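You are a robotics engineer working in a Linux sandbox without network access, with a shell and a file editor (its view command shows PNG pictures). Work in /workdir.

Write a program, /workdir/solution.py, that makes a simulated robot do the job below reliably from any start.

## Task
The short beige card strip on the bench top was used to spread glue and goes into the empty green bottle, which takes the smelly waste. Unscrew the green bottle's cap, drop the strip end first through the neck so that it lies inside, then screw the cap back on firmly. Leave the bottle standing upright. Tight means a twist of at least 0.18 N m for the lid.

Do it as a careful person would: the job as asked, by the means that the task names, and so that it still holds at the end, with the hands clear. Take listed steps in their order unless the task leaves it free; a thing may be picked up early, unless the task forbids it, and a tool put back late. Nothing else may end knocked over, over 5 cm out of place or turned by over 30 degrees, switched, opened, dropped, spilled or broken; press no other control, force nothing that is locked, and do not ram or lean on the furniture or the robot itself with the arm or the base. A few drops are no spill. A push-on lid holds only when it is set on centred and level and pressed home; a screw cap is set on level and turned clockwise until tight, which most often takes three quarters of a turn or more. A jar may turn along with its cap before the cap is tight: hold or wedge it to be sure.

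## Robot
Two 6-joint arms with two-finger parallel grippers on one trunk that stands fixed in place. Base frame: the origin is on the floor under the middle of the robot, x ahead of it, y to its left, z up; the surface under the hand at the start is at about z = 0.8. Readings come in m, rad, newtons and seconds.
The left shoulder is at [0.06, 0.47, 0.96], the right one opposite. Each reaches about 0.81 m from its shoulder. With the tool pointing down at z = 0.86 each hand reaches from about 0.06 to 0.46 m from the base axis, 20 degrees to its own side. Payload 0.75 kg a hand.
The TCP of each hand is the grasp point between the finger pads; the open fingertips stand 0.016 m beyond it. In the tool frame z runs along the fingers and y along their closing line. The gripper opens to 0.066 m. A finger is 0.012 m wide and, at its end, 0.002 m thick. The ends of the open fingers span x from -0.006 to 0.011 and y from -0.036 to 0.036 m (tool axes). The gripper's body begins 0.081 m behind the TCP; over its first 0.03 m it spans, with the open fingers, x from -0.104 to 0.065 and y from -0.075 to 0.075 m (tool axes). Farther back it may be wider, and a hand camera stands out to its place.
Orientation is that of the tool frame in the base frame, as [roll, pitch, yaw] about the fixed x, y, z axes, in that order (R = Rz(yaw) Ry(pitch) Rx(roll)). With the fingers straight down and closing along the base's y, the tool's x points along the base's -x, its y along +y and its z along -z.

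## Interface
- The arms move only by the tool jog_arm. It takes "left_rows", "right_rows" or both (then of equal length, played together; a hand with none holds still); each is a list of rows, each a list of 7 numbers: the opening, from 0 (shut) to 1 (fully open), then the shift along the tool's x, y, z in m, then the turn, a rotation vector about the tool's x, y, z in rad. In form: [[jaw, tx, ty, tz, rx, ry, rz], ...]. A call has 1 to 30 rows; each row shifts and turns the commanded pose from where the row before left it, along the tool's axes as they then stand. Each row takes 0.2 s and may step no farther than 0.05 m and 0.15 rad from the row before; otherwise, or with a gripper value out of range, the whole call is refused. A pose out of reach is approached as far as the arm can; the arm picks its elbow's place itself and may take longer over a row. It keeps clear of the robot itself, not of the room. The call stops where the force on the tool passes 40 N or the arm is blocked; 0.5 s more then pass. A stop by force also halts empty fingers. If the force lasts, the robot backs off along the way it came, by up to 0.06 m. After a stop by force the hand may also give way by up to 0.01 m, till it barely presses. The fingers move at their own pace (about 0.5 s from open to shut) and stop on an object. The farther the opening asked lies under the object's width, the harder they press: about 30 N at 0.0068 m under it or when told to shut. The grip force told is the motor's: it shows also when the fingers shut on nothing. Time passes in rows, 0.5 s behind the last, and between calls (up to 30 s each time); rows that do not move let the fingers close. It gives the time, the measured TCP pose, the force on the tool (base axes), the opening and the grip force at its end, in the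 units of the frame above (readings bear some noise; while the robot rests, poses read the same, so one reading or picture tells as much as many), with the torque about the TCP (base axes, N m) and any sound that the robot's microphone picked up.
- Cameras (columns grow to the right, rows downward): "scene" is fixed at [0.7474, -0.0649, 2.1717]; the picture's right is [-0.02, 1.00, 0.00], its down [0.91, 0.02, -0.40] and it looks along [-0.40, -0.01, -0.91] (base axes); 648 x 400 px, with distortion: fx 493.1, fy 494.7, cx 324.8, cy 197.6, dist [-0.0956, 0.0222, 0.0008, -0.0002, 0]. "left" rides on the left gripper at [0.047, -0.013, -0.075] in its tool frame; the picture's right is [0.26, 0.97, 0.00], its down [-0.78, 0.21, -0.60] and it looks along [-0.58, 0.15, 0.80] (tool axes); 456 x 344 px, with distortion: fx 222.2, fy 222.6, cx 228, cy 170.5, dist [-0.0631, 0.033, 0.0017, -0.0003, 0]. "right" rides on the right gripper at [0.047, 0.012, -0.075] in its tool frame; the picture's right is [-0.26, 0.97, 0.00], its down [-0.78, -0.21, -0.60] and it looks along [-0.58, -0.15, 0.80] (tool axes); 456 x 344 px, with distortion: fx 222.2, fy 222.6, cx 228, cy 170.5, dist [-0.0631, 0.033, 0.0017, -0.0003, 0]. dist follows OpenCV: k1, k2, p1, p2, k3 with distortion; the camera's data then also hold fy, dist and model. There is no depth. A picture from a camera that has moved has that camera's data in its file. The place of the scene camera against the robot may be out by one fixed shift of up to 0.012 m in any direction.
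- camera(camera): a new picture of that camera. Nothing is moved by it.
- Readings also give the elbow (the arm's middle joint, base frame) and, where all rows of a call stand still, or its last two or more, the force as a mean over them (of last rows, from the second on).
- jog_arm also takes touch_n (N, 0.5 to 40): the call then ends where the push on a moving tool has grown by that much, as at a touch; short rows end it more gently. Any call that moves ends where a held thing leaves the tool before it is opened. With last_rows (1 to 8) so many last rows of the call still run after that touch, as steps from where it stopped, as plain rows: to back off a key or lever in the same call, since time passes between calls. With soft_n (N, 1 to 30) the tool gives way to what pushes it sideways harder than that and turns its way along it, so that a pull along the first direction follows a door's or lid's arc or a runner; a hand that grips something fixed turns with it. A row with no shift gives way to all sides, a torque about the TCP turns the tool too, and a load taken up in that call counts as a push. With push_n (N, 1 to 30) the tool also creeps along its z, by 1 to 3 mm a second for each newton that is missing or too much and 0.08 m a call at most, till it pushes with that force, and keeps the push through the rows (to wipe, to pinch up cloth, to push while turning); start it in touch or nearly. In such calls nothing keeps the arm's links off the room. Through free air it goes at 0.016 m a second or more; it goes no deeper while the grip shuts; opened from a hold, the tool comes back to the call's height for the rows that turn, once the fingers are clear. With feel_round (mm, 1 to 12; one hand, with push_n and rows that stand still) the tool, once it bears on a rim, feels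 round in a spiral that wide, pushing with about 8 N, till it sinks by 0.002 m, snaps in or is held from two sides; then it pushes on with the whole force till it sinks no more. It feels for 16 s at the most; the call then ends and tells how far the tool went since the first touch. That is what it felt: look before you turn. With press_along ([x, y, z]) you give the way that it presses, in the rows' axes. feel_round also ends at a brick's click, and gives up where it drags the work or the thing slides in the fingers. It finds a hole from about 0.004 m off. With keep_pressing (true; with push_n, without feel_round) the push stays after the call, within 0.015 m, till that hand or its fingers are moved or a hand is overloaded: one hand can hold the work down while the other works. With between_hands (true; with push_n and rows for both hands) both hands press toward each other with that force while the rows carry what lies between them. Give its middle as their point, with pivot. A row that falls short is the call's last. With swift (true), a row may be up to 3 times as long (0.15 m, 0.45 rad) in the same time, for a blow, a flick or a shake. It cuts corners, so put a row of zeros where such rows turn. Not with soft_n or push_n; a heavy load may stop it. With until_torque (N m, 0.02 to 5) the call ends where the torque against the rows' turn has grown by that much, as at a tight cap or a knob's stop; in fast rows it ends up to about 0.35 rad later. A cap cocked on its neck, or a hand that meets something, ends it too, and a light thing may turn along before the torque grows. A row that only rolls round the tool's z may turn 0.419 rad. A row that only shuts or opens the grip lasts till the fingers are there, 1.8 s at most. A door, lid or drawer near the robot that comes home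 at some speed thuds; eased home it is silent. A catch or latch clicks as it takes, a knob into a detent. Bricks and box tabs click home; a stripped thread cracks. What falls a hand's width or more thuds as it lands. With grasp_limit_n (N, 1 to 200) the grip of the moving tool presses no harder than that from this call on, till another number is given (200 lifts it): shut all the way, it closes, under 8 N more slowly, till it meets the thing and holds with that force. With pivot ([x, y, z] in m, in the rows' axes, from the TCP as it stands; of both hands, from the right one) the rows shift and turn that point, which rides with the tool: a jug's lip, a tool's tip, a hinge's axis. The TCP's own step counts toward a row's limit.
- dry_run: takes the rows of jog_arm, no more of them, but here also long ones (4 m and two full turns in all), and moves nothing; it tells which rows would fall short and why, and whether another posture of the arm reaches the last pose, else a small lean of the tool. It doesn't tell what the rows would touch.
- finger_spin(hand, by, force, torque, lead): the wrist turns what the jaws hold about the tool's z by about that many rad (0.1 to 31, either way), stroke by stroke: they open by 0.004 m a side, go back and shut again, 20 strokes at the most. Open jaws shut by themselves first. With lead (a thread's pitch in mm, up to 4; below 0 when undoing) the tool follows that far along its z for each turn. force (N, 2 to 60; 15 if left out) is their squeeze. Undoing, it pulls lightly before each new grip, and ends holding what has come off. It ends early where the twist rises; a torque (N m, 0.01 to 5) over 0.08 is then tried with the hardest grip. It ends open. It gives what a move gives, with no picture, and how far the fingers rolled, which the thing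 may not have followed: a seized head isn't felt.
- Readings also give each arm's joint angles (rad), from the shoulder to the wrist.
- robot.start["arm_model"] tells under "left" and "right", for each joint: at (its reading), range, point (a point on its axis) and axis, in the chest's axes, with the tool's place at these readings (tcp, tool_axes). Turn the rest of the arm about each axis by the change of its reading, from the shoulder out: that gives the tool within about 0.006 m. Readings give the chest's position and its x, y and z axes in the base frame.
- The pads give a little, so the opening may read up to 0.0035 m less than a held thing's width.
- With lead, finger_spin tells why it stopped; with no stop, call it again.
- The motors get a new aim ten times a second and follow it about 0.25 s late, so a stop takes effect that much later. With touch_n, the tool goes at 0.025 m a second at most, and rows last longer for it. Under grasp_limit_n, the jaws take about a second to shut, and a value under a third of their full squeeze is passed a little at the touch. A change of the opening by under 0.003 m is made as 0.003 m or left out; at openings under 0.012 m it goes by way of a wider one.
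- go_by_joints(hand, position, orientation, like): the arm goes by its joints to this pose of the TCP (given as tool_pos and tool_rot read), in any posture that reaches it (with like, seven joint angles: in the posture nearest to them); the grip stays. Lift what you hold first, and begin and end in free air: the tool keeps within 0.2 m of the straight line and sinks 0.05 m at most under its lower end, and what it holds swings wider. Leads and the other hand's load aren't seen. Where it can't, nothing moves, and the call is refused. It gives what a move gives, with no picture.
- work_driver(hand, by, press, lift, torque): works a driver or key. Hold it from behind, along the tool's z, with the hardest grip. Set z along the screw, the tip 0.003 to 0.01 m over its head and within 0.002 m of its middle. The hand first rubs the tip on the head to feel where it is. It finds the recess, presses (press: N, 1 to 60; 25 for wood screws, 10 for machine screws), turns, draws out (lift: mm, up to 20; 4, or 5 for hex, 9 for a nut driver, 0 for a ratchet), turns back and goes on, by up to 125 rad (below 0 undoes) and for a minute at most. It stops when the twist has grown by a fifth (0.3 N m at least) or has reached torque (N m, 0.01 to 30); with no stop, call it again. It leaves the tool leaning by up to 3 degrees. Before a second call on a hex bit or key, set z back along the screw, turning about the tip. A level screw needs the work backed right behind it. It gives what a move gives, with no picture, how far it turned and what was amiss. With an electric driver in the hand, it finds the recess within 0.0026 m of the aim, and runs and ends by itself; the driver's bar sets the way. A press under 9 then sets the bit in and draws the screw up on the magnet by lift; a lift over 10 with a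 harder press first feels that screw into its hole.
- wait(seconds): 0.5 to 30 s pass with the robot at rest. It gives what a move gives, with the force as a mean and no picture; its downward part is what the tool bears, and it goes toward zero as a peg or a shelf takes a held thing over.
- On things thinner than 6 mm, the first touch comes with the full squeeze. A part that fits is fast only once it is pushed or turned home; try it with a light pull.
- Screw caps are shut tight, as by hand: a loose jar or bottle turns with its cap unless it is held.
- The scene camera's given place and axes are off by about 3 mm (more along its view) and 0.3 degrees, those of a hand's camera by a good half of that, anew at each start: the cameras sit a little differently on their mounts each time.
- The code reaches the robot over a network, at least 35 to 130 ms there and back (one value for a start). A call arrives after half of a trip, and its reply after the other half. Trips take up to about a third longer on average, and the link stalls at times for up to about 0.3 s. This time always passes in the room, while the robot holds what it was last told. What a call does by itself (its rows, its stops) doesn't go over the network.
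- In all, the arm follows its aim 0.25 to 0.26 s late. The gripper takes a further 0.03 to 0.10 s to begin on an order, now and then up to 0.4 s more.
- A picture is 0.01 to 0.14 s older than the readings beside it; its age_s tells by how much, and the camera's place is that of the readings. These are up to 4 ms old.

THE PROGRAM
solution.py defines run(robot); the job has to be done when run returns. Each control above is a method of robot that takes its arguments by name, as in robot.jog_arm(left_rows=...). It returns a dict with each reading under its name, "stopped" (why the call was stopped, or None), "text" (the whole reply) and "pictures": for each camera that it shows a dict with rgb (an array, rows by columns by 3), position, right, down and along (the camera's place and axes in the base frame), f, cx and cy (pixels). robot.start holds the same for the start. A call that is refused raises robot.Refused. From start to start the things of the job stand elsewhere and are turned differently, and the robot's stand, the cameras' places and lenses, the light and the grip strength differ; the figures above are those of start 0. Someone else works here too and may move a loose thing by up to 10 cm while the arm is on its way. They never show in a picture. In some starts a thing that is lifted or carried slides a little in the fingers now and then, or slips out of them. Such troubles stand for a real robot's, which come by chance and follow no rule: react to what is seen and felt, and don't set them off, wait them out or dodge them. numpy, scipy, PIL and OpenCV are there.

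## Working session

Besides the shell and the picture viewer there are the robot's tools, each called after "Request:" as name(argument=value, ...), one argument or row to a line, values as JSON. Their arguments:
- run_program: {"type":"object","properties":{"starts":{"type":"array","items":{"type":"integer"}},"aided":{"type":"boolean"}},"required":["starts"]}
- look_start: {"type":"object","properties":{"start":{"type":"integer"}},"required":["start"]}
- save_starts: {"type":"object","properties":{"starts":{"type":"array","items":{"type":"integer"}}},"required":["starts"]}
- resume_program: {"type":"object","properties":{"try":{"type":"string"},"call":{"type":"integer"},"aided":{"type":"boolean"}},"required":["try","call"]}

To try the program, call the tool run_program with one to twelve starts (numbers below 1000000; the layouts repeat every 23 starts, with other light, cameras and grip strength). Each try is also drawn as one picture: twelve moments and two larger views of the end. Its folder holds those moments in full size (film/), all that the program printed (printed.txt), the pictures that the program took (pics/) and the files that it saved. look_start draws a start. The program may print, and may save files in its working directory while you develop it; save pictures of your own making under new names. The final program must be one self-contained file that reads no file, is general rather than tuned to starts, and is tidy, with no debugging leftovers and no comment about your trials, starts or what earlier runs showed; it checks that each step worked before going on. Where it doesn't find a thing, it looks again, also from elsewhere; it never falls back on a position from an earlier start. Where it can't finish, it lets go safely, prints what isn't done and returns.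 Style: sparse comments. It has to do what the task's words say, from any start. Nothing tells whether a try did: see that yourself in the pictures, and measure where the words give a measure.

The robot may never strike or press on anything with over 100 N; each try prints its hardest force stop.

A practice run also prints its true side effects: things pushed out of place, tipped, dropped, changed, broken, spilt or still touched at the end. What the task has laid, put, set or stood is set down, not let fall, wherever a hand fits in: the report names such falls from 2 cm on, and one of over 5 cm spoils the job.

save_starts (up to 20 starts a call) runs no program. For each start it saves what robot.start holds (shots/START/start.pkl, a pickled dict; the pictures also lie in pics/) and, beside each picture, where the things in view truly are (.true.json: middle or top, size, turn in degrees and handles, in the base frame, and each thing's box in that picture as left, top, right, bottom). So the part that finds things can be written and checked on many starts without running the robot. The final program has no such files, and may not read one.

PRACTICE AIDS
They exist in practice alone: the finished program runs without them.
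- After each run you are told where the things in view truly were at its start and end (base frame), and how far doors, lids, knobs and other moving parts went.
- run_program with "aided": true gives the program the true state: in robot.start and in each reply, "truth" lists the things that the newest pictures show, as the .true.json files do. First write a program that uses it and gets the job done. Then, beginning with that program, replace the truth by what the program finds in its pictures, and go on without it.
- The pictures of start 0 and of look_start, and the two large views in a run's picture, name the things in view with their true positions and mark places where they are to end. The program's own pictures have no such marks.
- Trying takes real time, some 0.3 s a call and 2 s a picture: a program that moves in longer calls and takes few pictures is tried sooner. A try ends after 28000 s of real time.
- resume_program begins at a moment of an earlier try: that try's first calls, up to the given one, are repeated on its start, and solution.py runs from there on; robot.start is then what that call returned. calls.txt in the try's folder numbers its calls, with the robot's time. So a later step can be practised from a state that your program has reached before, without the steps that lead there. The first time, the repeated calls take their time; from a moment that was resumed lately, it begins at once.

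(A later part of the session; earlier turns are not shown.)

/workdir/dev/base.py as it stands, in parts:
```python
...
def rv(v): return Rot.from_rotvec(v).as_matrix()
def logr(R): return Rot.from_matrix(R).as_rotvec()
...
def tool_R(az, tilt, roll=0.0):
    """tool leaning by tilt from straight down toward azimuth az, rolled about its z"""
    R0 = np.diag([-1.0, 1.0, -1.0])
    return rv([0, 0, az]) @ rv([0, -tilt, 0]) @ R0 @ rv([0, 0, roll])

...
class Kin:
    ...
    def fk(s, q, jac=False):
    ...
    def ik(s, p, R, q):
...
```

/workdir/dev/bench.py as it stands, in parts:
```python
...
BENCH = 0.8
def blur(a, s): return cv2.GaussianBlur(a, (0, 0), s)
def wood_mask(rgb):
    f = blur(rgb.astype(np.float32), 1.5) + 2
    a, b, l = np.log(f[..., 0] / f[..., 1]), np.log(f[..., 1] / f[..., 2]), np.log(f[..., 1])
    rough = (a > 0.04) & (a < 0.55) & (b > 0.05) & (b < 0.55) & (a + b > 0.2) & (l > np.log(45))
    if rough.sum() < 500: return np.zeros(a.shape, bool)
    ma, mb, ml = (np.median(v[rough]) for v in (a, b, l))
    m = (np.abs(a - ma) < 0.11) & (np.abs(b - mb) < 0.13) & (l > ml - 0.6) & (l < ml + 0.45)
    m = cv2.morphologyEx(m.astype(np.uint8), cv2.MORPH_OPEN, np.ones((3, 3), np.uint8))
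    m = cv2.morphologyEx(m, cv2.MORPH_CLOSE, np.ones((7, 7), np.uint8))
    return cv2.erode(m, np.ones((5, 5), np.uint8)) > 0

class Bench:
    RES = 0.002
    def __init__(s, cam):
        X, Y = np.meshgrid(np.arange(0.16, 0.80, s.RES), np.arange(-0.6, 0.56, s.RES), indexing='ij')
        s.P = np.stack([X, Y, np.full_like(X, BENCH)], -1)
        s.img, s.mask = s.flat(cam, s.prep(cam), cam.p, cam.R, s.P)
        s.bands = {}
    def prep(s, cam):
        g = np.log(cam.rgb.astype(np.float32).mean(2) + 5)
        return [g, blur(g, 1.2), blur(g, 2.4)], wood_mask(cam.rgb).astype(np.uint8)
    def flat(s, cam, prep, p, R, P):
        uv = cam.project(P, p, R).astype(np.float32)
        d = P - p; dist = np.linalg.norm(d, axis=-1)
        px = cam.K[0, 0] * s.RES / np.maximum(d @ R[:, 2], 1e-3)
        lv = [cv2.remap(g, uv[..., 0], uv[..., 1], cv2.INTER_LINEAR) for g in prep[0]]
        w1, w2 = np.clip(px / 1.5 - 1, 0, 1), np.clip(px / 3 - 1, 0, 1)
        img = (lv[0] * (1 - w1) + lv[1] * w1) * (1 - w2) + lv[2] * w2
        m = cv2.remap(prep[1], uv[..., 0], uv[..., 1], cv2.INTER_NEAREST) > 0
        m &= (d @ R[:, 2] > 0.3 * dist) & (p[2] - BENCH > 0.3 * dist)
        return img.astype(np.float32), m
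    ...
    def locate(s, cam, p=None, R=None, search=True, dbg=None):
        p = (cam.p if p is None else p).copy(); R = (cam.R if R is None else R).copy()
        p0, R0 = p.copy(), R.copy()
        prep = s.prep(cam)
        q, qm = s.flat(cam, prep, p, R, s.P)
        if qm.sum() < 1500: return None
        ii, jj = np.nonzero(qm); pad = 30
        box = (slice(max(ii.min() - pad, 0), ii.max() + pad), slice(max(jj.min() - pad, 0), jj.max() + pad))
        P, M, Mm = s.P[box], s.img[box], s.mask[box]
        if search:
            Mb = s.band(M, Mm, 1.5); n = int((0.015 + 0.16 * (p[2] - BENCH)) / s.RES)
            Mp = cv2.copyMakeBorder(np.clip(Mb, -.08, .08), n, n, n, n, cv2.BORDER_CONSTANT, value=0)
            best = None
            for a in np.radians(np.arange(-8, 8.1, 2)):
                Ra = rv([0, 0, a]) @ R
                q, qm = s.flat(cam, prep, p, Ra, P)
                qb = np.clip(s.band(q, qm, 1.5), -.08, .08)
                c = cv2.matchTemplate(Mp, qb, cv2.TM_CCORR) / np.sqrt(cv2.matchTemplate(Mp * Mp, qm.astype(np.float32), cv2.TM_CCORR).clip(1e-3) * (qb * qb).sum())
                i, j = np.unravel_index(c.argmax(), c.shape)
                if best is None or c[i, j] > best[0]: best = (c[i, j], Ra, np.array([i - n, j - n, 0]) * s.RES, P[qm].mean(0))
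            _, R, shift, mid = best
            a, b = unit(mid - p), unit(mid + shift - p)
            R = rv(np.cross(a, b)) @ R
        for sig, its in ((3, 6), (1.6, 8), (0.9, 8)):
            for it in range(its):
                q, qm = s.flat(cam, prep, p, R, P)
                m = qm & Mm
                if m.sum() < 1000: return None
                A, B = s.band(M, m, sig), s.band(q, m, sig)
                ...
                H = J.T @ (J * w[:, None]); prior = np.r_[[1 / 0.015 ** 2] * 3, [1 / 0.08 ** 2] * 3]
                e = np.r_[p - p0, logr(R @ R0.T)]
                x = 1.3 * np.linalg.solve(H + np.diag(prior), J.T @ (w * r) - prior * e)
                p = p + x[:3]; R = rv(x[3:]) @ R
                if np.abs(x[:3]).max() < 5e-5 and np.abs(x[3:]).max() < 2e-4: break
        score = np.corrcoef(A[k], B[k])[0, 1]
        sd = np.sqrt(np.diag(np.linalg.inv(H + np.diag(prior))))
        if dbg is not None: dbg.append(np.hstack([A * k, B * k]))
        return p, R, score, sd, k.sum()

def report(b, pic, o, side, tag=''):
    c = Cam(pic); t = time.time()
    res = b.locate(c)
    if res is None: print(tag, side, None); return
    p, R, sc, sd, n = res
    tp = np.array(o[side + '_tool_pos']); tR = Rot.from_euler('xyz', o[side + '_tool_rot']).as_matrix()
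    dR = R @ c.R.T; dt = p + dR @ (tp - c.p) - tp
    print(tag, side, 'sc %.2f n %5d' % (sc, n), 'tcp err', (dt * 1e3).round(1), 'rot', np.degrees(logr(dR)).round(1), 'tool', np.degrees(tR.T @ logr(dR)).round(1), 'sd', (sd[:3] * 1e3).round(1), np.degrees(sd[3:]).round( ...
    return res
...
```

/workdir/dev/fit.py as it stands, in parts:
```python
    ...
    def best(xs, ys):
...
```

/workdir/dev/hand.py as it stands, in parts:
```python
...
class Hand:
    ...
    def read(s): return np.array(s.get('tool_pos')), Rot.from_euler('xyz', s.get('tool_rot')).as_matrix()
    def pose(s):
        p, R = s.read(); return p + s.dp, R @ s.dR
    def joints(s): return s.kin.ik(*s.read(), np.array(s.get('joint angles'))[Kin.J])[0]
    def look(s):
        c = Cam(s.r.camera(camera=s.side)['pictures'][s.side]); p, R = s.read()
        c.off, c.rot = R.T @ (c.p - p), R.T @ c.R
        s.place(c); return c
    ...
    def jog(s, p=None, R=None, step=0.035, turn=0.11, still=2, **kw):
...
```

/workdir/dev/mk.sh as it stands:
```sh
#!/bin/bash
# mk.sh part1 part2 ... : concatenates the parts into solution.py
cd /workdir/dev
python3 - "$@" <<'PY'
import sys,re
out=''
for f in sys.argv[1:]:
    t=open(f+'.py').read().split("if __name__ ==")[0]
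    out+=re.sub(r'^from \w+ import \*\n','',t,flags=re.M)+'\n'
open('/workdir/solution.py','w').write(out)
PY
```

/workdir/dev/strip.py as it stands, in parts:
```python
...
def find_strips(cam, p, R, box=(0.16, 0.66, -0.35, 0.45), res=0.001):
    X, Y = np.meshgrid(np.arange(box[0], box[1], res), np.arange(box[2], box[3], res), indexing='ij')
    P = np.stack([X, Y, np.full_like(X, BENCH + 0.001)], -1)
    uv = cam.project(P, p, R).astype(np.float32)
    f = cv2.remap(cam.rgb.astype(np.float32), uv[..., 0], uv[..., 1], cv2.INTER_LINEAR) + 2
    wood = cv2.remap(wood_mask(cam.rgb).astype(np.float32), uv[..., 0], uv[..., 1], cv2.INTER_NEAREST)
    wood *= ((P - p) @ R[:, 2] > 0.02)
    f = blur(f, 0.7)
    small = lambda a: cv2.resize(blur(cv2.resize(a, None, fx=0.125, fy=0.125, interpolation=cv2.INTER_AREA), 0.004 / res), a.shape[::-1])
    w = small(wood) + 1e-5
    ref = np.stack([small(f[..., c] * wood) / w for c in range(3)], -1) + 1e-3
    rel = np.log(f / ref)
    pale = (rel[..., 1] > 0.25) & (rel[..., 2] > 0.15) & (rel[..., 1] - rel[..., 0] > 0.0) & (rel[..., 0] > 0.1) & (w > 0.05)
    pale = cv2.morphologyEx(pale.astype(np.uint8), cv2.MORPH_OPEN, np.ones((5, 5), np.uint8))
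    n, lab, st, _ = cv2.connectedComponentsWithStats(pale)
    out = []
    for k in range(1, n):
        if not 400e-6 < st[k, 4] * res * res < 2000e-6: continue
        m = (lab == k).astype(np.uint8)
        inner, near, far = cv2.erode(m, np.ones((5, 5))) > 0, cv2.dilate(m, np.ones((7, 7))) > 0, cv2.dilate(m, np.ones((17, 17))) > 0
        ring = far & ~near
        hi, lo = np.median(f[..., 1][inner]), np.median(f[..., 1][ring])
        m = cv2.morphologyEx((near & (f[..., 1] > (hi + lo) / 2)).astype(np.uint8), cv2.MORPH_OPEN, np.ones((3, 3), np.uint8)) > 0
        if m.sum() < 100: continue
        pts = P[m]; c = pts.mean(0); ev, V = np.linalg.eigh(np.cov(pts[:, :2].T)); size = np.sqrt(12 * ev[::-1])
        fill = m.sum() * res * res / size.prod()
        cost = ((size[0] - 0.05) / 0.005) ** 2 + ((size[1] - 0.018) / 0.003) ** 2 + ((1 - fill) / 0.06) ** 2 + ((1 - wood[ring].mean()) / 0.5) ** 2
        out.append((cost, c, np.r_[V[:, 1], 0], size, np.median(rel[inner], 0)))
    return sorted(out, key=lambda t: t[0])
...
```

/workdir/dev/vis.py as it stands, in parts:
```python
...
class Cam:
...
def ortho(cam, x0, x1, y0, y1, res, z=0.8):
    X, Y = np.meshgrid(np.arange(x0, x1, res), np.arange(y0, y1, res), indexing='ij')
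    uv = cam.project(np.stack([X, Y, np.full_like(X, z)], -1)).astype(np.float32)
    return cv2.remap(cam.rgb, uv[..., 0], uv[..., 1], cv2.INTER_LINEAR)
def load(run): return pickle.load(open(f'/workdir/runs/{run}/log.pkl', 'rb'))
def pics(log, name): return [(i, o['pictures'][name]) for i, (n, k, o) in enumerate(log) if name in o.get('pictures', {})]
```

View /tmp/m.png

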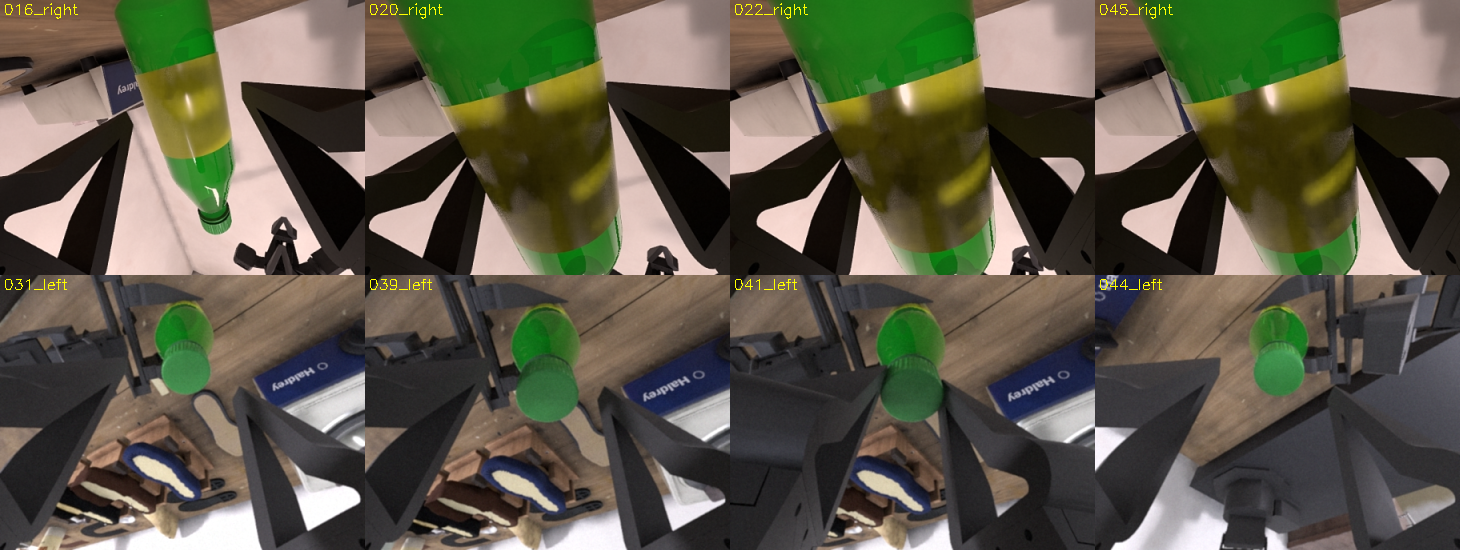

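```bash
cd /workdir/dev; cat > e3.py <<'EOF'
def main(r):
    rng = np.random.default_rng(1)
    for side, sy in (('right', -0.47), ('left', 0.47)):
        H = Hand(r, side); home = H.pose(); H.verbose = False
        n = 0
        while n < 14:
            p = np.array([rng.uniform(0.27, 0.42), rng.uniform(0.0, 0.4) * np.sign(sy), rng.uniform(1.07, 1.12) if side == 'left' else rng.uniform(0.97, 1.1)])
            if side == 'right': p[1] -= 0.08
            az = np.arctan2(p[1] - sy, p[0] - 0.06)
            R = rv(np.r_[rng.normal(0, 0.22, 2), 0]) @ tool_R(az, rng.uniform(0, 0.3), rng.uniform(-1.5, 1.5))
            q, e = H.kin.ik(p, R, H.joints())
            if e > 1e-4 or (q < H.kin.range[:, 0] + .1).any() or (q > H.kin.range[:, 1] - .1).any() or q[2] < 0.4: continue
            H.jog(p, R); H.look(); n += 1
        H.jog(*home)
EOF
./mk.sh base vis bench strip hand fit wrap e3
```

```text
(no output)
```

Request:
run_program(
  starts=[9,10,15,12],
  aided=true,
)

```text
start 9: the program ran to its end; ended at 107 s after 58 calls; force stops 0; side effects: none; picture: runs/007_start9/film.png
truly, at the start (base frame, m): thinner bottle middle [0.403, 0.086, 0.901], turned -37.0 degrees; card strip middle [0.401, 0.004, 0.801], turned 164.0 degrees; lid middle [0.403, 0.086, 0.998], turned -37.0 degrees; lasting margin middle [0.571, -0.348, 0.9], its own corners [[0.64, -0.32, 0.887], [0.522, -0.319, 0.914], [0.522, -0.372, 0.914], [0.64, -0.387, 0.887]], 44% lying open; bench stove knob middle [0.55, 0.358, 0.858], turned to 0.0 degrees (shut 0.0, open 150.0)
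truly, at the end (base frame, m): thinner bottle middle [0.403, 0.086, 0.901], turned -37.0 degrees; card strip middle [0.401, 0.004, 0.801], turned 164.0 degrees; lid middle [0.403, 0.086, 0.998], turned -37.0 degrees; lasting margin middle [0.571, -0.348, 0.9], its own corners [[0.64, -0.32, 0.887], [0.522, -0.319, 0.914], [0.522, -0.372, 0.914], [0.64, -0.387, 0.887]], 44% lying open
truly, parts that move: bench stove knob turns from 0 (shut) to 150 (open) degrees: 0 at the start, 0 to 0 on the way, 0 at the end; pincer handle turns from 0 (shut) to 42 (open) degrees: 10 at the start, 10 to 10 on the way, 10 at the end

start 10: the program ran to its end; ended at 107 s after 58 calls; force stops 0; side effects: none; picture: runs/007_start10/film.png
truly, at the start (base frame, m): thinner bottle middle [0.361, 0.089, 0.901], turned -116.0 degrees; card strip middle [0.406, -0.13, 0.801], turned -106.0 degrees; lid middle [0.361, 0.089, 0.998], turned -116.0 degrees; lasting margin middle [0.521, -0.348, 0.9], its own corners [[0.59, -0.32, 0.887], [0.472, -0.319, 0.914], [0.472, -0.372, 0.914], [0.59, -0.387, 0.887]], 44% lying open; bench stove knob middle [0.5, 0.358, 0.858], turned to 0.0 degrees (shut 0.0, open 150.0); lasting margin middle [0.521, -0.202, 0.901], its own corners [[0.59, -0.163, 0.887], [0.472, -0.178, 0.915], [0.472, -0.231, 0.916], [0.59, -0.23, 0.887]], 49% lying open; shoe on its last middle [0.59, -0.349, 0.853], turned 180.0 degrees; pincer handle middle [0.58, -0.485, 0.809], turned to 10.0 degrees (shut 0.0, open 42.0)
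truly, at the end (base frame, m): thinner bottle middle [0.361, 0.089, 0.901], turned -116.0 degrees; card strip middle [0.406, -0.13, 0.801], turned -106.0 degrees; lid middle [0.361, 0.089, 0.998], turned -116.0 degrees; lasting margin middle [0.521, -0.348, 0.9], its own corners [[0.59, -0.32, 0.887], [0.472, -0.319, 0.914], [0.472, -0.372, 0.914], [0.59, -0.387, 0.887]], 44% lying open; bench stove knob middle [0.5, 0.358, 0.858], turned to 0.0 degrees (shut 0.0, open 150.0); lasting margin middle [0.521, -0.202, 0.901], its own corners [[0.59, -0.163, 0.887], [0.472, -0.178, 0.915], [0.472, -0.231, 0.916], [0.59, -0.23, 0.887]], 49% lying open; shoe on its last middle [0.59, -0.349, 0.853], turned 180.0 degrees; pincer handle middle [0.58, -0.485, 0.809], turned to 10.0 degrees (shut 0.0, open 42.0); pincers middle [0.578, -0.506, 0.809], turned 9.0 degrees
truly, parts that move: bench stove knob turns from 0 (shut) to 150 (open) degrees: 0 at the start, 0 to 0 on the way, 0 at the end; pincer handle turns from 0 (shut) to 42 (open) degrees: 10 at the start, 10 to 10 on the way, 10 at the end

start 15: the program ran to its end; ended at 105 s after 58 calls; force stops 0; side effects: none; picture: runs/007_start15/film.png
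truly, at the start (base frame, m): thinner bottle middle [0.348, 0.21, 0.901], turned 55.0 degrees; card strip middle [0.461, -0.115, 0.801], turned -105.0 degrees; lid middle [0.348, 0.21, 0.998], turned 55.0 degrees; lasting margin middle [0.571, -0.348, 0.9], its own corners [[0.64, -0.32, 0.887], [0.522, -0.319, 0.914], [0.522, -0.372, 0.914], [0.64, -0.387, 0.887]], 44% lying open
truly, at the end (base frame, m): thinner bottle middle [0.348, 0.21, 0.901], turned 55.0 degrees; card strip middle [0.461, -0.115, 0.801], turned -105.0 degrees; lid middle [0.348, 0.21, 0.998], turned 55.0 degrees; lasting margin middle [0.571, -0.348, 0.9], its own corners [[0.64, -0.32, 0.887], [0.522, -0.319, 0.914], [0.522, -0.372, 0.914], [0.64, -0.387, 0.887]], 44% lying open
truly, parts that move: pincer handle turns from 0 (shut) to 42 (open) degrees: 10 at the start, 10 to 10 on the way, 10 at the end; bench stove knob turns from 0 (shut) to 150 (open) degrees: 0 at the start, 0 to 0 on the way, 0 at the end

start 12: the program ran to its end; ended at 106 s after 58 calls; force stops 0; side effects: none; picture: runs/007_start12/film.png
truly, at the start (base frame, m): thinner bottle middle [0.416, 0.278, 0.901], turned -65.0 degrees; card strip middle [0.345, -0.037, 0.801], turned 88.0 degrees; lid middle [0.416, 0.278, 0.998], turned -65.0 degrees; lasting margin middle [0.571, -0.348, 0.9], its own corners [[0.64, -0.32, 0.887], [0.522, -0.319, 0.914], [0.522, -0.372, 0.914], [0.64, -0.387, 0.887]], 44% lying open; bench stove knob middle [0.55, 0.358, 0.858], turned to 0.0 degrees (shut 0.0, open 150.0)
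truly, at the end (base frame, m): thinner bottle middle [0.416, 0.278, 0.901], turned -65.0 degrees; card strip middle [0.345, -0.037, 0.801], turned 88.0 degrees; lid middle [0.416, 0.278, 0.998], turned -65.0 degrees; lasting margin middle [0.571, -0.348, 0.9], its own corners [[0.64, -0.32, 0.887], [0.522, -0.319, 0.914], [0.522, -0.372, 0.914], [0.64, -0.387, 0.887]], 44% lying open; bench stove knob middle [0.55, 0.358, 0.858], turned to 0.0 degrees (shut 0.0, open 150.0)
truly, parts that move: bench stove knob turns from 0 (shut) to 150 (open) degrees: 0 at the start, 0 to 0 on the way, 0 at the end; pincer handle turns from 0 (shut) to 42 (open) degrees: 10 at the start, 10 to 10 on the way, 10 at the end
```

```bash
cd /workdir/dev; cat > t2.py <<'EOF'
from hand import *
from multiprocessing import Pool
def job(run):
    cv2.setNumThreads(1)
    log=load(run); b=Bench(Cam(pics(log,'scene')[0][1])); out={}
    for side in ('left','right'):
        K=Kin(log[0][2],side); rows=[]
        for i,pic in pics(log,side):
            o=[x[2] for x in log[:i+1] if 'left_tool_pos' in x[2]][-1]
            c=Cam(pic); res=b.locate(c)
            if res is None: continue
            p,R=np.array(o[side+'_tool_pos']),Rot.from_euler('xyz',o[side+'_tool_rot']).as_matrix()
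            q=K.ik(p,R,np.array(o[side+'_joint angles'])[K.J])[0]
            dR=res[1]@c.R.T
            rows.append((q,p,R,res[0]+dR@(p-c.p)-p,logr(dR),res[2],res[3],res[4],R.T@(c.p-p),R.T@c.R))
        out[side]=(K,rows)
    return out
if __name__=='__main__':
    runs=['007_start9','007_start10','007_start12','007_start15']
    pickle.dump(dict(zip(runs,Pool(2).map(job,runs))),open('cal.pkl','wb'))
EOF
python3 t2.py; cat > t3.py <<'EOF'
from hand import *
np.set_printoptions(suppress=True, linewidth=200, precision=2)
D=pickle.load(open('cal.pkl','rb'))
def feats(K,q,mode):
    p,R,J,pt=K.fk(q,True)
    ax=J[3:].T; cols=[J, np.r_[np.eye(3),np.zeros((3,3))]]
    if 't' in mode: cols.append(np.r_[np.zeros((3,3)),R[:,:2]]); cols.append(np.r_[R[:,:2],np.zeros((3,2))])
    if 'g' in mode or 'b' in mode:
        m=[(pt[1]+pt[2])/2,pt[2],pt[3],pt[4],p-0.12*R[:,2]-0.015*R[:,0]]; w=[0.5,0.35,0.35,0.3,0.7]; first=[1,1,2,3,5]
        tau=np.array([sum(ax[j]@np.cross(x-pt[j],[0,0,-9.8*k]) for x,k,f in zip(m,w,first) if f>=j) for j in range(6)])
        if 'g' in mode: cols.append(J[:,1:5]*tau[1:5])
        if 'b' in mode: cols.append(J[:,3:6]*np.tanh(tau[3:6]/0.02))
    return np.hstack(cols)
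for run,d in D.items():
    for side,(K,rows) in d.items():
        rows=[r for r in rows if r[5]>0.6 and r[6][3:].max()<0.003]
        y=np.concatenate([np.r_[r[3],r[4]] for r in rows]); w=np.tile([1e3]*3+[250]*3,len(rows))
        print(run,side,len(rows),'cam off sd',np.std([r[8] for r in rows],0)*1e3)
        for mode in ('','t','tg','tb'):
            A=np.vstack([feats(K,r[0],mode) for r in rows])
            x=np.linalg.solve((A*w[:,None]).T@(A*w[:,None])+np.eye(A.shape[1])/0.05**2,(A*w[:,None]).T@(y*w))
            res=(y-A@x).reshape(-1,6)
            print('  %-3s'%mode,'rms',res[:,:3].std(0)*1e3,np.degrees(res[:,3:].std(0)),'dq',np.degrees(x[:6]).round(1),'sh',(x[6:9]*1e3).round(1),(x[9:]*1e3).round(0))
EOF
python3 t3.py
```

```text
007_start9 left 11 cam off sd [0.26 0.22 0.14]
      rms [3.93 5.2  3.2 ] [0.69 0.31 0.28] dq [ 2.4  0.2 -0.4 -6.5 -1.8  0.5] sh [ 0.6 -6.2  0.8] []Traceback (most recent call last):
  File "/workdir/dev/t3.py", line 20, in <module>
    A=np.vstack([feats(K,r[0],mode) for r in rows])
                 ~~~~~^^^^^^^^^^^^^
  File "/workdir/dev/t3.py", line 7, in feats
    if 't' in mode: cols.append(np.r_[np.zeros((3,3)),R[:,:2]]); cols.append(np.r_[R[:,:2],np.zeros((3,2))])
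                                ~~~~~^^^^^^^^^^^^^^^^^^^^^^^^^
    res = self.concatenate(tuple(objs), axis=axis)
ValueError: all the input array dimensions except for the concatenation axis must match exactly, but along dimension 1, the array at index 0 has size 3 and the array at index 1 has size 2
```

```bash
cd /workdir/dev; sed -i 's/np.r_\[np.zeros((3,3)),R\[:,:2\]\]/np.r_[np.zeros((3,2)),R[:,:2]]/; s/np.r_\[R\[:,:2\],np.zeros((3,2))\]/np.r_[R,np.zeros((3,3))]/' t3.py; python3 t3.py
```

```text
007_start9 left 11 cam off sd [0.26 0.22 0.14]
      rms [3.93 5.2  3.2 ] [0.69 0.31 0.28] dq [ 2.4  0.2 -0.4 -6.5 -1.8  0.5] sh [ 0.6 -6.2  0.8] []
  t   rms [3.59 4.93 3.26] [0.69 0.35 0.31] dq [ 2.3  0.2 -0.3 -6.4 -1.6  0.5] sh [-0.4 -7.8  1. ] [-3. -5. -2.  3. -0.]
  tg  rms [3.63 4.76 3.16] [0.68 0.35 0.3 ] dq [ 2.7 -1.  -0.7 -6.4 -1.8  0.8] sh [ 2.8 -7.3  2.3] [-3. -4. -1.  3.  2.  3.  4.  5. 20.]
  tb  rms [3.53 4.96 3.26] [0.67 0.32 0.33] dq [ 2.3  0.2 -0.6 -6.4 -1.3  0.3] sh [-0.4 -8.3 -0.5] [-2. -5. -2.  3. -0.  1.  1.  6.]
007_start9 right 14 cam off sd [0.26 0.27 0.17]
      rms [1.08 1.89 0.98] [0.28 0.26 0.11] dq [-0.5  0.1  0.6  1.7 -1.3  3.2] sh [ 4.2 -4.4  3.6] []
  t   rms [0.67 0.98 0.88] [0.24 0.15 0.07] dq [-0.4  0.1  0.4  1.6 -0.8  3.3] sh [ 4.2 -3.7  0.5] [-4. -5. -2. -2. -1.]
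  tg  rms [0.72 0.99 0.82] [0.22 0.15 0.07] dq [-0.4  0.2  1.3  1.7 -0.8  3.3] sh [ 4.1 -3.8 -0.4] [-4. -4. -2. -2. -2. -0. -4. -9. -8.]
  tb  rms [0.71 0.96 0.88] [0.24 0.14 0.06] dq [-0.4  0.1  0.4  1.7 -0.8  3.3] sh [ 4.2 -3.8  0. ] [-4. -4. -2. -2. -2. -1. -1. -1.]
007_start10 left 10 cam off sd [0.16 0.3  0.18]
      rms [2.05 0.73 0.92] [0.12 0.45 0.08] dq [ 0.4  0.6  0.1  0.2 -1.8  8.5] sh [3.  6.2 3.6] []
  t   rms [1.5  0.62 0.85] [0.16 0.36 0.08] dq [ 0.5  0.7  0.1 -0.1 -1.9  8.5] sh [1.6 6.4 6.7] [ 6. -1. -0.  1.  3.]
  tg  rms [1.42 0.75 0.88] [0.14 0.32 0.1 ] dq [ 0.4  1.5  0.1 -0.1 -2.   8.4] sh [-0.6  7.2  8.3] [ 6. -1. -0.  1.  3. -2. -1. -8.  9.]
  tb  rms [1.44 0.61 0.84] [0.15 0.36 0.09] dq [ 0.6  0.7  0.3 -0.1 -2.2  8.6] sh [1.6 7.  8.4] [ 6. -1. -0.  1.  3. -0.  1. -2.]
007_start10 right 9 cam off sd [0.31 0.26 0.17]
      rms [1.36 0.86 0.41] [0.18 0.13 0.05] dq [ 0.2  0.3 -0.  -1.1  1.8 -0.3] sh [9. 3. 2.] []
  t   rms [0.4  0.21 0.38] [0.11 0.13 0.04] dq [ 0.2  0.3 -0.3 -1.   1.9 -0.3] sh [ 9.6  3.5 -0.6] [ 3. -0.  2. -1. -2.]
  tg  rms [0.37 0.22 0.36] [0.1  0.13 0.04] dq [ 0.2  0.3 -0.8 -1.   2.  -0.3] sh [ 9.7  3.5 -1.3] [  3.   0.   2.  -1.  -3.   0.   3.  -5. -12.]
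  tb  rms [0.42 0.23 0.39] [0.1  0.11 0.03] dq [ 0.2  0.3 -0.2 -1.   1.9 -0.4] sh [ 9.5  3.6 -1.5] [ 3.  1.  2. -1. -3. -1. -1.  0.]
007_start12 left 15 cam off sd [0.11 0.28 0.23]
      rms [2.05 1.44 1.9 ] [0.2  0.4  0.06] dq [-0.3  0.6  0.1  1.3  0.  -1.3] sh [-2.4  1.5  3.7] []
  t   rms [1.71 1.34 1.82] [0.18 0.38 0.07] dq [-0.5  0.5  0.2  1.3 -0.  -1.4] sh [-4.1  1.   4.4] [-0.  1. -1.  1.  1.]
  tg  rms [1.64 1.35 1.75] [0.14 0.37 0.07] dq [-0.5  1.2  0.4  1.3 -0.1 -1.5] sh [-5.8  1.6  5.3] [ 1.  1. -1.  1.  2. -2. -3. -5. 16.]
  tb  rms [1.69 1.36 1.82] [0.18 0.38 0.06] dq [-0.4  0.5  0.2  1.3 -0.1 -1.4] sh [-4.1  1.1  4.6] [-0.  2. -1.  1.  1. -0.  1.  0.]
007_start12 right 13 cam off sd [0.32 0.28 0.2 ]
      rms [1.02 1.63 1.06] [0.36 0.36 0.08] dq [ 0.2  0.3  0.2 -2.2 -1.3  1.6] sh [-9.1  3.5  2.7] []
  t   rms [0.76 1.27 0.99] [0.37 0.32 0.07] dq [ 0.3  0.3  0.1 -2.3 -1.1  1.7] sh [-9.5  4.1  1.8] [-3. -1. -1. -1. -0.]
  tg  rms [0.84 1.32 1.02] [0.36 0.29 0.07] dq [ 0.3  0.2  0.8 -2.3 -1.   1.7] sh [-9.3  4.3  2.6] [-4. -2. -1. -1.  1.  0. -3. 14. -1.]
  tb  rms [0.8 1.3 1. ] [0.36 0.31 0.08] dq [ 0.3  0.3  0.1 -2.3 -1.   1.7] sh [-9.4  4.2  1.9] [-3. -2. -1. -1.  0.  1. -1.  0.]
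007_start15 left 14 cam off sd [0.26 0.34 0.2 ]
      rms [2.81 0.95 1.26] [0.26 0.58 0.07] dq [ 0.2  0.2 -0.   2.6  0.2  2.3] sh [ 8.3 15.5  5.9] []
  t   rms [2.78 1.   1.23] [0.26 0.55 0.08] dq [ 0.3  0.1 -0.   2.6  0.   2.4] sh [ 8.1 15.8  6.1] [3. 5. 0. 0. 0.]
  tg  rms [2.78 1.07 1.24] [0.24 0.53 0.08] dq [ 0.2  0.6 -0.5  2.6  0.   2.3] sh [ 6.8 16.   6.9] [ 3.  4.  0.  0.  1. -1.  1.  3.  7.]
  tb  rms [2.75 0.98 1.23] [0.26 0.55 0.08] dq [ 0.3  0.1 -0.1  2.6  0.1  2.4] sh [ 8.1 15.6  6. ] [2. 4. 0. 0. 1. 1. 1. 1.]
007_start15 right 12 cam off sd [0.33 0.34 0.12]
      rms [0.46 0.54 0.5 ] [0.16 0.14 0.06] dq [-0.9  0.5 -0.3  1.  -0.4 -0.4] sh [-7.2  7.4  3.3] []
  t   rms [0.43 0.59 0.52] [0.09 0.11 0.06] dq [-0.9  0.5 -0.4  1.  -0.2 -0.4] sh [-7.1  7.5  3.2] [-1. -3. -0. -0. -0.]
  tg  rms [0.42 0.6  0.49] [0.08 0.11 0.06] dq [-0.9  0.5  0.3  1.  -0.3 -0.4] sh [-7.2  7.5  3.3] [-1. -3. -0.  0.  0. -0. -3. -0.  9.]
  tb  rms [0.43 0.59 0.52] [0.08 0.11 0.06] dq [-0.9  0.5 -0.3  1.  -0.3 -0.4] sh [-7.2  7.5  3.4] [-1. -3. -0.  0.  0. -0.  0. -1.]
```

```bash
cd /workdir/dev; cat > t4.py <<'EOF'
from hand import *
np.set_printoptions(suppress=True, linewidth=200, precision=1)
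D=pickle.load(open('cal.pkl','rb'))
for run in ('007_start9','007_start15'):
    K,rows=D[run]['left']
    for r in rows: print(r[0].round(2), r[3]*1e3, np.degrees(r[4]), '%.2f'%r[5], r[7])
ims=[]
for run,ks in (('007_start9',(1,2)),('007_start15',(1,2))):
    log=load(run); b=Bench(Cam(pics(log,'scene')[0][1]))
    c=Cam(pics(log,'scene')[0][1]); o=ortho(c,0.16,0.8,-0.6,0.56,0.002)[:b.mask.shape[0],:b.mask.shape[1]].copy(); o[~b.mask,2]=255; ims.append(o[...,::-1])
cv2.imwrite('/tmp/m.png',np.hstack(ims))
EOF
python3 t4.py
```

```text
[0.9 0.1 1.  0.  2.  0.8] [ 8.4 -9.1 -0.3] [ 2.5 -5.8  0.9] 0.80 36936
[ 0.5 -0.2  1.7  0.2  1.6 -1. ] [ 13.1  19.9 -12.2] [ 0.3 -3.8 -0.4] 0.25 56738
[0.5 0.  1.6 0.5 1.7 1.1] [  3.7  -2.8 -11.6] [ 5.  -5.  -0.9] 0.76 22206
[ 0.6 -0.3  1.7 -0.   1.6 -0.5] [14.3  2.6  3.7] [ 3.6 -4.8 -1.4] 0.59 39109
[ 0.8 -0.4  2.  -0.2  0.8  0.5] [17.3  4.   3.1] [ 1.4 -5.6 -3. ] 0.74 9978
[ 1.   0.1  1.5 -0.   1.2 -1.4] [  2.8 -15.6   2.5] [ 1.3 -6.5 -1.9] 0.60 36145
[ 0.3 -0.2  1.7  0.2  1.3 -0.1] [10.7  1.5  7. ] [ 6.  -3.5 -0.9] 0.78 14997
[ 0.9 -0.2  1.7 -0.   1.4  0.6] [10.9 -9.   6.2] [ 2.9 -5.9 -1.7] 0.75 35425
[ 0.5  0.1  1.4  0.3  1.6 -1.2] [ 12.   11.4 -13.5] [ 1.3 -4.3 -1.3] 0.38 53341
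[ 0.5 -0.2  1.8  0.3  1.6  0.2] [10.6 -0.4 -4. ] [ 5.1 -4.4 -1. ] 0.75 36743
[ 0.6  0.1  1.4 -0.   1.4 -1.3] [13.7 10.  -2.4] [ 1.3 -4.2 -1.5] 0.42 60371
[ 0.2 -0.5  1.9  0.1  1.6  0.2] [ 6.1 -0.5  1.6] [ 6.9 -3.7 -0.2] 0.67 14375
[ 0.1 -0.1  1.8  0.4  1.8 -0.5] [ 6.7  2.6 -8.1] [ 6.2 -2.5 -1.4] 0.67 33890
[ 0.6 -0.   1.5 -0.1  1.5  0.4] [ 9.9 -9.1  5.6] [ 5.1 -5.4 -1.5] 0.77 12111
[ 1.   0.6  0.5 -0.1  1.9 -0.3] [  5.2 -14.8   1.5] [ 1.4 -6.1  0.2] 0.76 47460
[ 0.8 -0.   1.1 -0.   2.   0.8] [-0.9  8.9  4.6] [-1.6  1.8  0.9] 0.84 36916
[ 0.5 -0.2  1.7  0.2  1.6 -1. ] [2.9 7.5 7. ] [-2.   2.   1.8] 0.68 58940
[0.5 0.  1.5 0.5 1.7 1.1] [2.8 7.8 7.9] [-1.9  2.1  1.8] 0.89 33959
[ 0.6 -0.3  1.7 -0.   1.6 -0.5] [5.1 7.7 7.1] [-2.1  2.6  1.8] 0.61 40821
[ 0.8 -0.4  2.  -0.2  0.8  0.5] [ 2.4 -5.6  4. ] [-0.8  3.   3. ] 0.67 7343
[ 1.   0.1  1.5 -0.   1.2 -1.4] [-1.1 10.4  4.7] [-1.8  2.7  1.9] 0.67 35200
[ 0.3 -0.2  1.7  0.2  1.3 -0.1] [12.8  7.2  8.5] [-2.5  3.6  1.7] 0.66 31621
[ 0.9 -0.2  1.7 -0.   1.4  0.6] [-1.2  8.8  4.6] [-2.   2.6  1.8] 0.81 39340
[ 0.5  0.1  1.4  0.3  1.6 -1.2] [1.9 7.9 6.4] [-1.9  2.   1.8] 0.70 55349
[ 0.5 -0.2  1.8  0.3  1.6  0.2] [1.8 6.6 6.4] [-2.   1.9  1.8] 0.75 31423
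[ 0.6  0.   1.4 -0.   1.4 -1.3] [1.4 7.9 3. ] [-2.5  1.8  1.7] 0.70 57465
[ 0.2 -0.5  1.9  0.1  1.6  0.3] [1.9 4.5 4.9] [-2.5  1.   1.6] 0.81 24227
[ 0.1 -0.1  1.8  0.4  1.8 -0.5] [8.8 4.6 8.9] [-1.3  2.1  2.1] 0.64 31250
[ 0.6 -0.   1.5 -0.1  1.5  0.4] [0.4 6.4 3.1] [-2.3  1.9  1.7] 0.83 24631
[ 1.   0.6  0.6 -0.1  1.9 -0.3] [0.5 8.9 4.8] [-1.4  2.3  1.2] 0.72 49234
```

View /tmp/m.png

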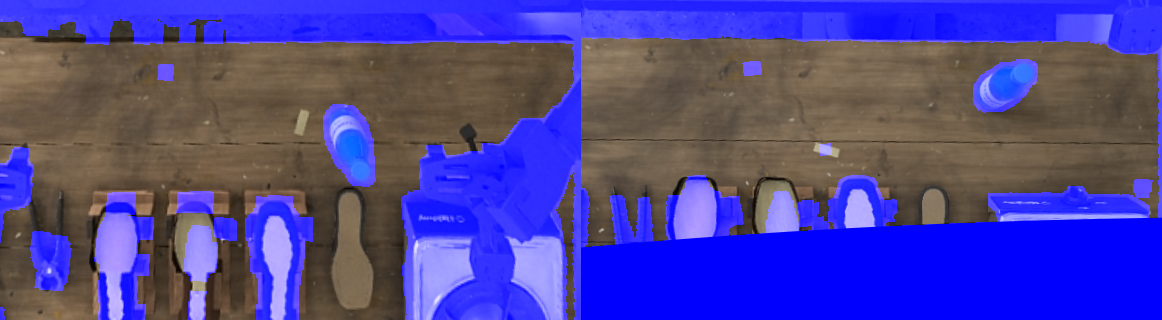

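```bash
cd /workdir/dev; python3 - <<'EOF'
s=open('bench.py').read()
a=s.index('def wood_mask'); b=s.index('class Bench')
s=s[:a]+'''def disc(r): return cv2.getStructuringElement(cv2.MORPH_ELLIPSE, (2 * r + 1, 2 * r + 1))
def wood_mask(rgb):
    f = blur(rgb.astype(np.float32), 1.2) + 2
    a, b, l = np.log(f[..., 0] / f[..., 1]), np.log(f[..., 1] / f[..., 2]), np.log(f[..., 1])
    rough = (a > 0.06) & (a < 0.55) & (b > 0.05) & (b < 0.55) & (a + b > 0.2) & (l > np.log(45))
    if rough.sum() < 500: return np.zeros(a.shape, bool)
    ma, mb, ml = (np.median(v[rough]) for v in (a, b, l))
    return (np.abs(a - ma) < 0.09) & (np.abs(b - mb) < 0.13) & (l > ml - 0.55) & (l < ml + 0.4)

def patched(mask, r):
    """The mask with its specks and thin seams filled."""
    return cv2.morphologyEx(cv2.medianBlur(mask.astype(np.uint8), 3), cv2.MORPH_CLOSE, disc(r)) > 0

'''+s[b:]
s=s.replace("""        s.img, s.mask = s.flat(cam, s.prep(cam), cam.p, cam.R, s.P)
""","""        s.img, wood = s.flat(cam, (s.prep(cam)[0], wood_mask(cam.rgb).astype(np.uint8)), cam.p, cam.R, s.P)
        wood = patched(wood, 1)
        n, lab, st, _ = cv2.connectedComponentsWithStats((~wood).astype(np.uint8))
        wood |= (st[:, 4] * s.RES ** 2 < 0.002)[lab]
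        s.clear = cv2.morphologyEx(wood.astype(np.uint8), cv2.MORPH_OPEN, disc(20), borderValue=0) > 0
        s.mask = cv2.erode(s.clear.astype(np.uint8), disc(3)) > 0
""")
s=s.replace("wood_mask(cam.rgb).astype(np.uint8)\n    def flat","cv2.erode(patched(wood_mask(cam.rgb), 3).astype(np.uint8), disc(2))\n    def flat")
s=s.replace("(p[2] - BENCH > 0.3 * dist)","(p[2] - BENCH > 0.5 * dist)")
s=s.replace("return p, R, score, sd, k.sum()","return p, R, score, sd, k.sum(), np.linalg.inv(H + np.diag(prior))")
s=s.replace("p, R, sc, sd, n = res","p, R, sc, sd, n, _ = res")
s=s.replace("        if search:\n","        for _ in range(2 if search else 0):\n")
s=s.replace("np.radians(np.arange(-8, 8.1, 2))","np.radians(np.arange(-12, 12.1, 2) if _ == 0 else np.arange(-2, 2.1, 1))").replace("_, R, shift, mid = best","R, shift, mid = best[1:]").replace("0.015 + 0.16 *","0.02 + 0.2 *")
open('bench.py','w').write(s)
EOF
sed -i 's/wood_mask(cam.rgb).astype(np.float32)/patched(wood_mask(cam.rgb), 2).astype(np.float32)/' strip.py
python3 t2.py; sed -i "s/for mode in ('','t','tg','tb')/for mode in ('',)/" t3.py; python3 t3.py; python3 -c "
from bench import *
ims=[]
for i in (0,3,6,9,13,14,18,20,29,33,35,37):
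    c=Cam(pickle.load(open(f'../shots/{i}/start.pkl','rb'))['pictures']['scene']); b=Bench(c)
    o=ortho(c,0.16,0.8,-0.6,0.56,0.002)[:b.mask.shape[0],:b.mask.shape[1]].copy(); o[~b.clear,2]=200; ims.append(cv2.resize(o[...,::-1],None,fx=.7,fy=.7))
cv2.imwrite('/tmp/m.png',np.vstack([np.hstack(ims[k:k+3]) for k in range(0,12,3)]))
"
```

```text
007_start9 left 13 cam off sd [0.29 0.23 0.17]
      rms [1.79 1.49 3.25] [0.32 0.36 0.1 ] dq [ 1.9  1.5 -1.1 -6.4 -2.4 -0.1] sh [-7.2 -4.8  6.3] []
007_start9 right 14 cam off sd [0.24 0.3  0.19]
      rms [0.9  1.9  0.91] [0.19 0.17 0.13] dq [-0.6  0.2  0.4  1.7 -1.2  3.1] sh [ 3.1 -4.9  2.7] []
007_start10 left 11 cam off sd [0.17 0.3  0.17]
      rms [0.62 0.76 0.78] [0.1  0.21 0.06] dq [ 0.3  0.3  0.1  0.  -1.8  8.3] sh [0.3 4.7 1.6] []
007_start10 right 11 cam off sd [0.3  0.24 0.18]
      rms [1.24 0.86 0.4 ] [0.14 0.12 0.06] dq [ 0.4  0.1 -0.  -1.2  1.9 -0.1] sh [9.4 2.2 1.4] []
007_start12 left 15 cam off sd [0.11 0.28 0.23]
      rms [2.09 2.03 3.54] [0.19 0.54 0.12] dq [-0.2  0.9 -0.3  1.3  0.  -1.1] sh [-3.5  3.4  4.5] []
007_start12 right 12 cam off sd [0.29 0.25 0.18]
      rms [0.98 1.2  0.75] [0.29 0.24 0.06] dq [ 0.3  0.3 -0.  -2.1 -1.2  1.6] sh [-9.8  2.1  1.8] []
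007_start15 left 14 cam off sd [0.26 0.34 0.2 ]
      rms [0.68 0.53 0.4 ] [0.14 0.12 0.06] dq [-0.2 -0.1  0.   2.5  0.1  1.9] sh [ 4.8 13.1  3.5] []
007_start15 right 15 cam off sd [0.31 0.31 0.12]
      rms [0.5  0.54 0.35] [0.19 0.16 0.05] dq [-0.8  0.4 -0.4  1.  -0.3 -0.4] sh [-7.5  7.1  1.9] []
```

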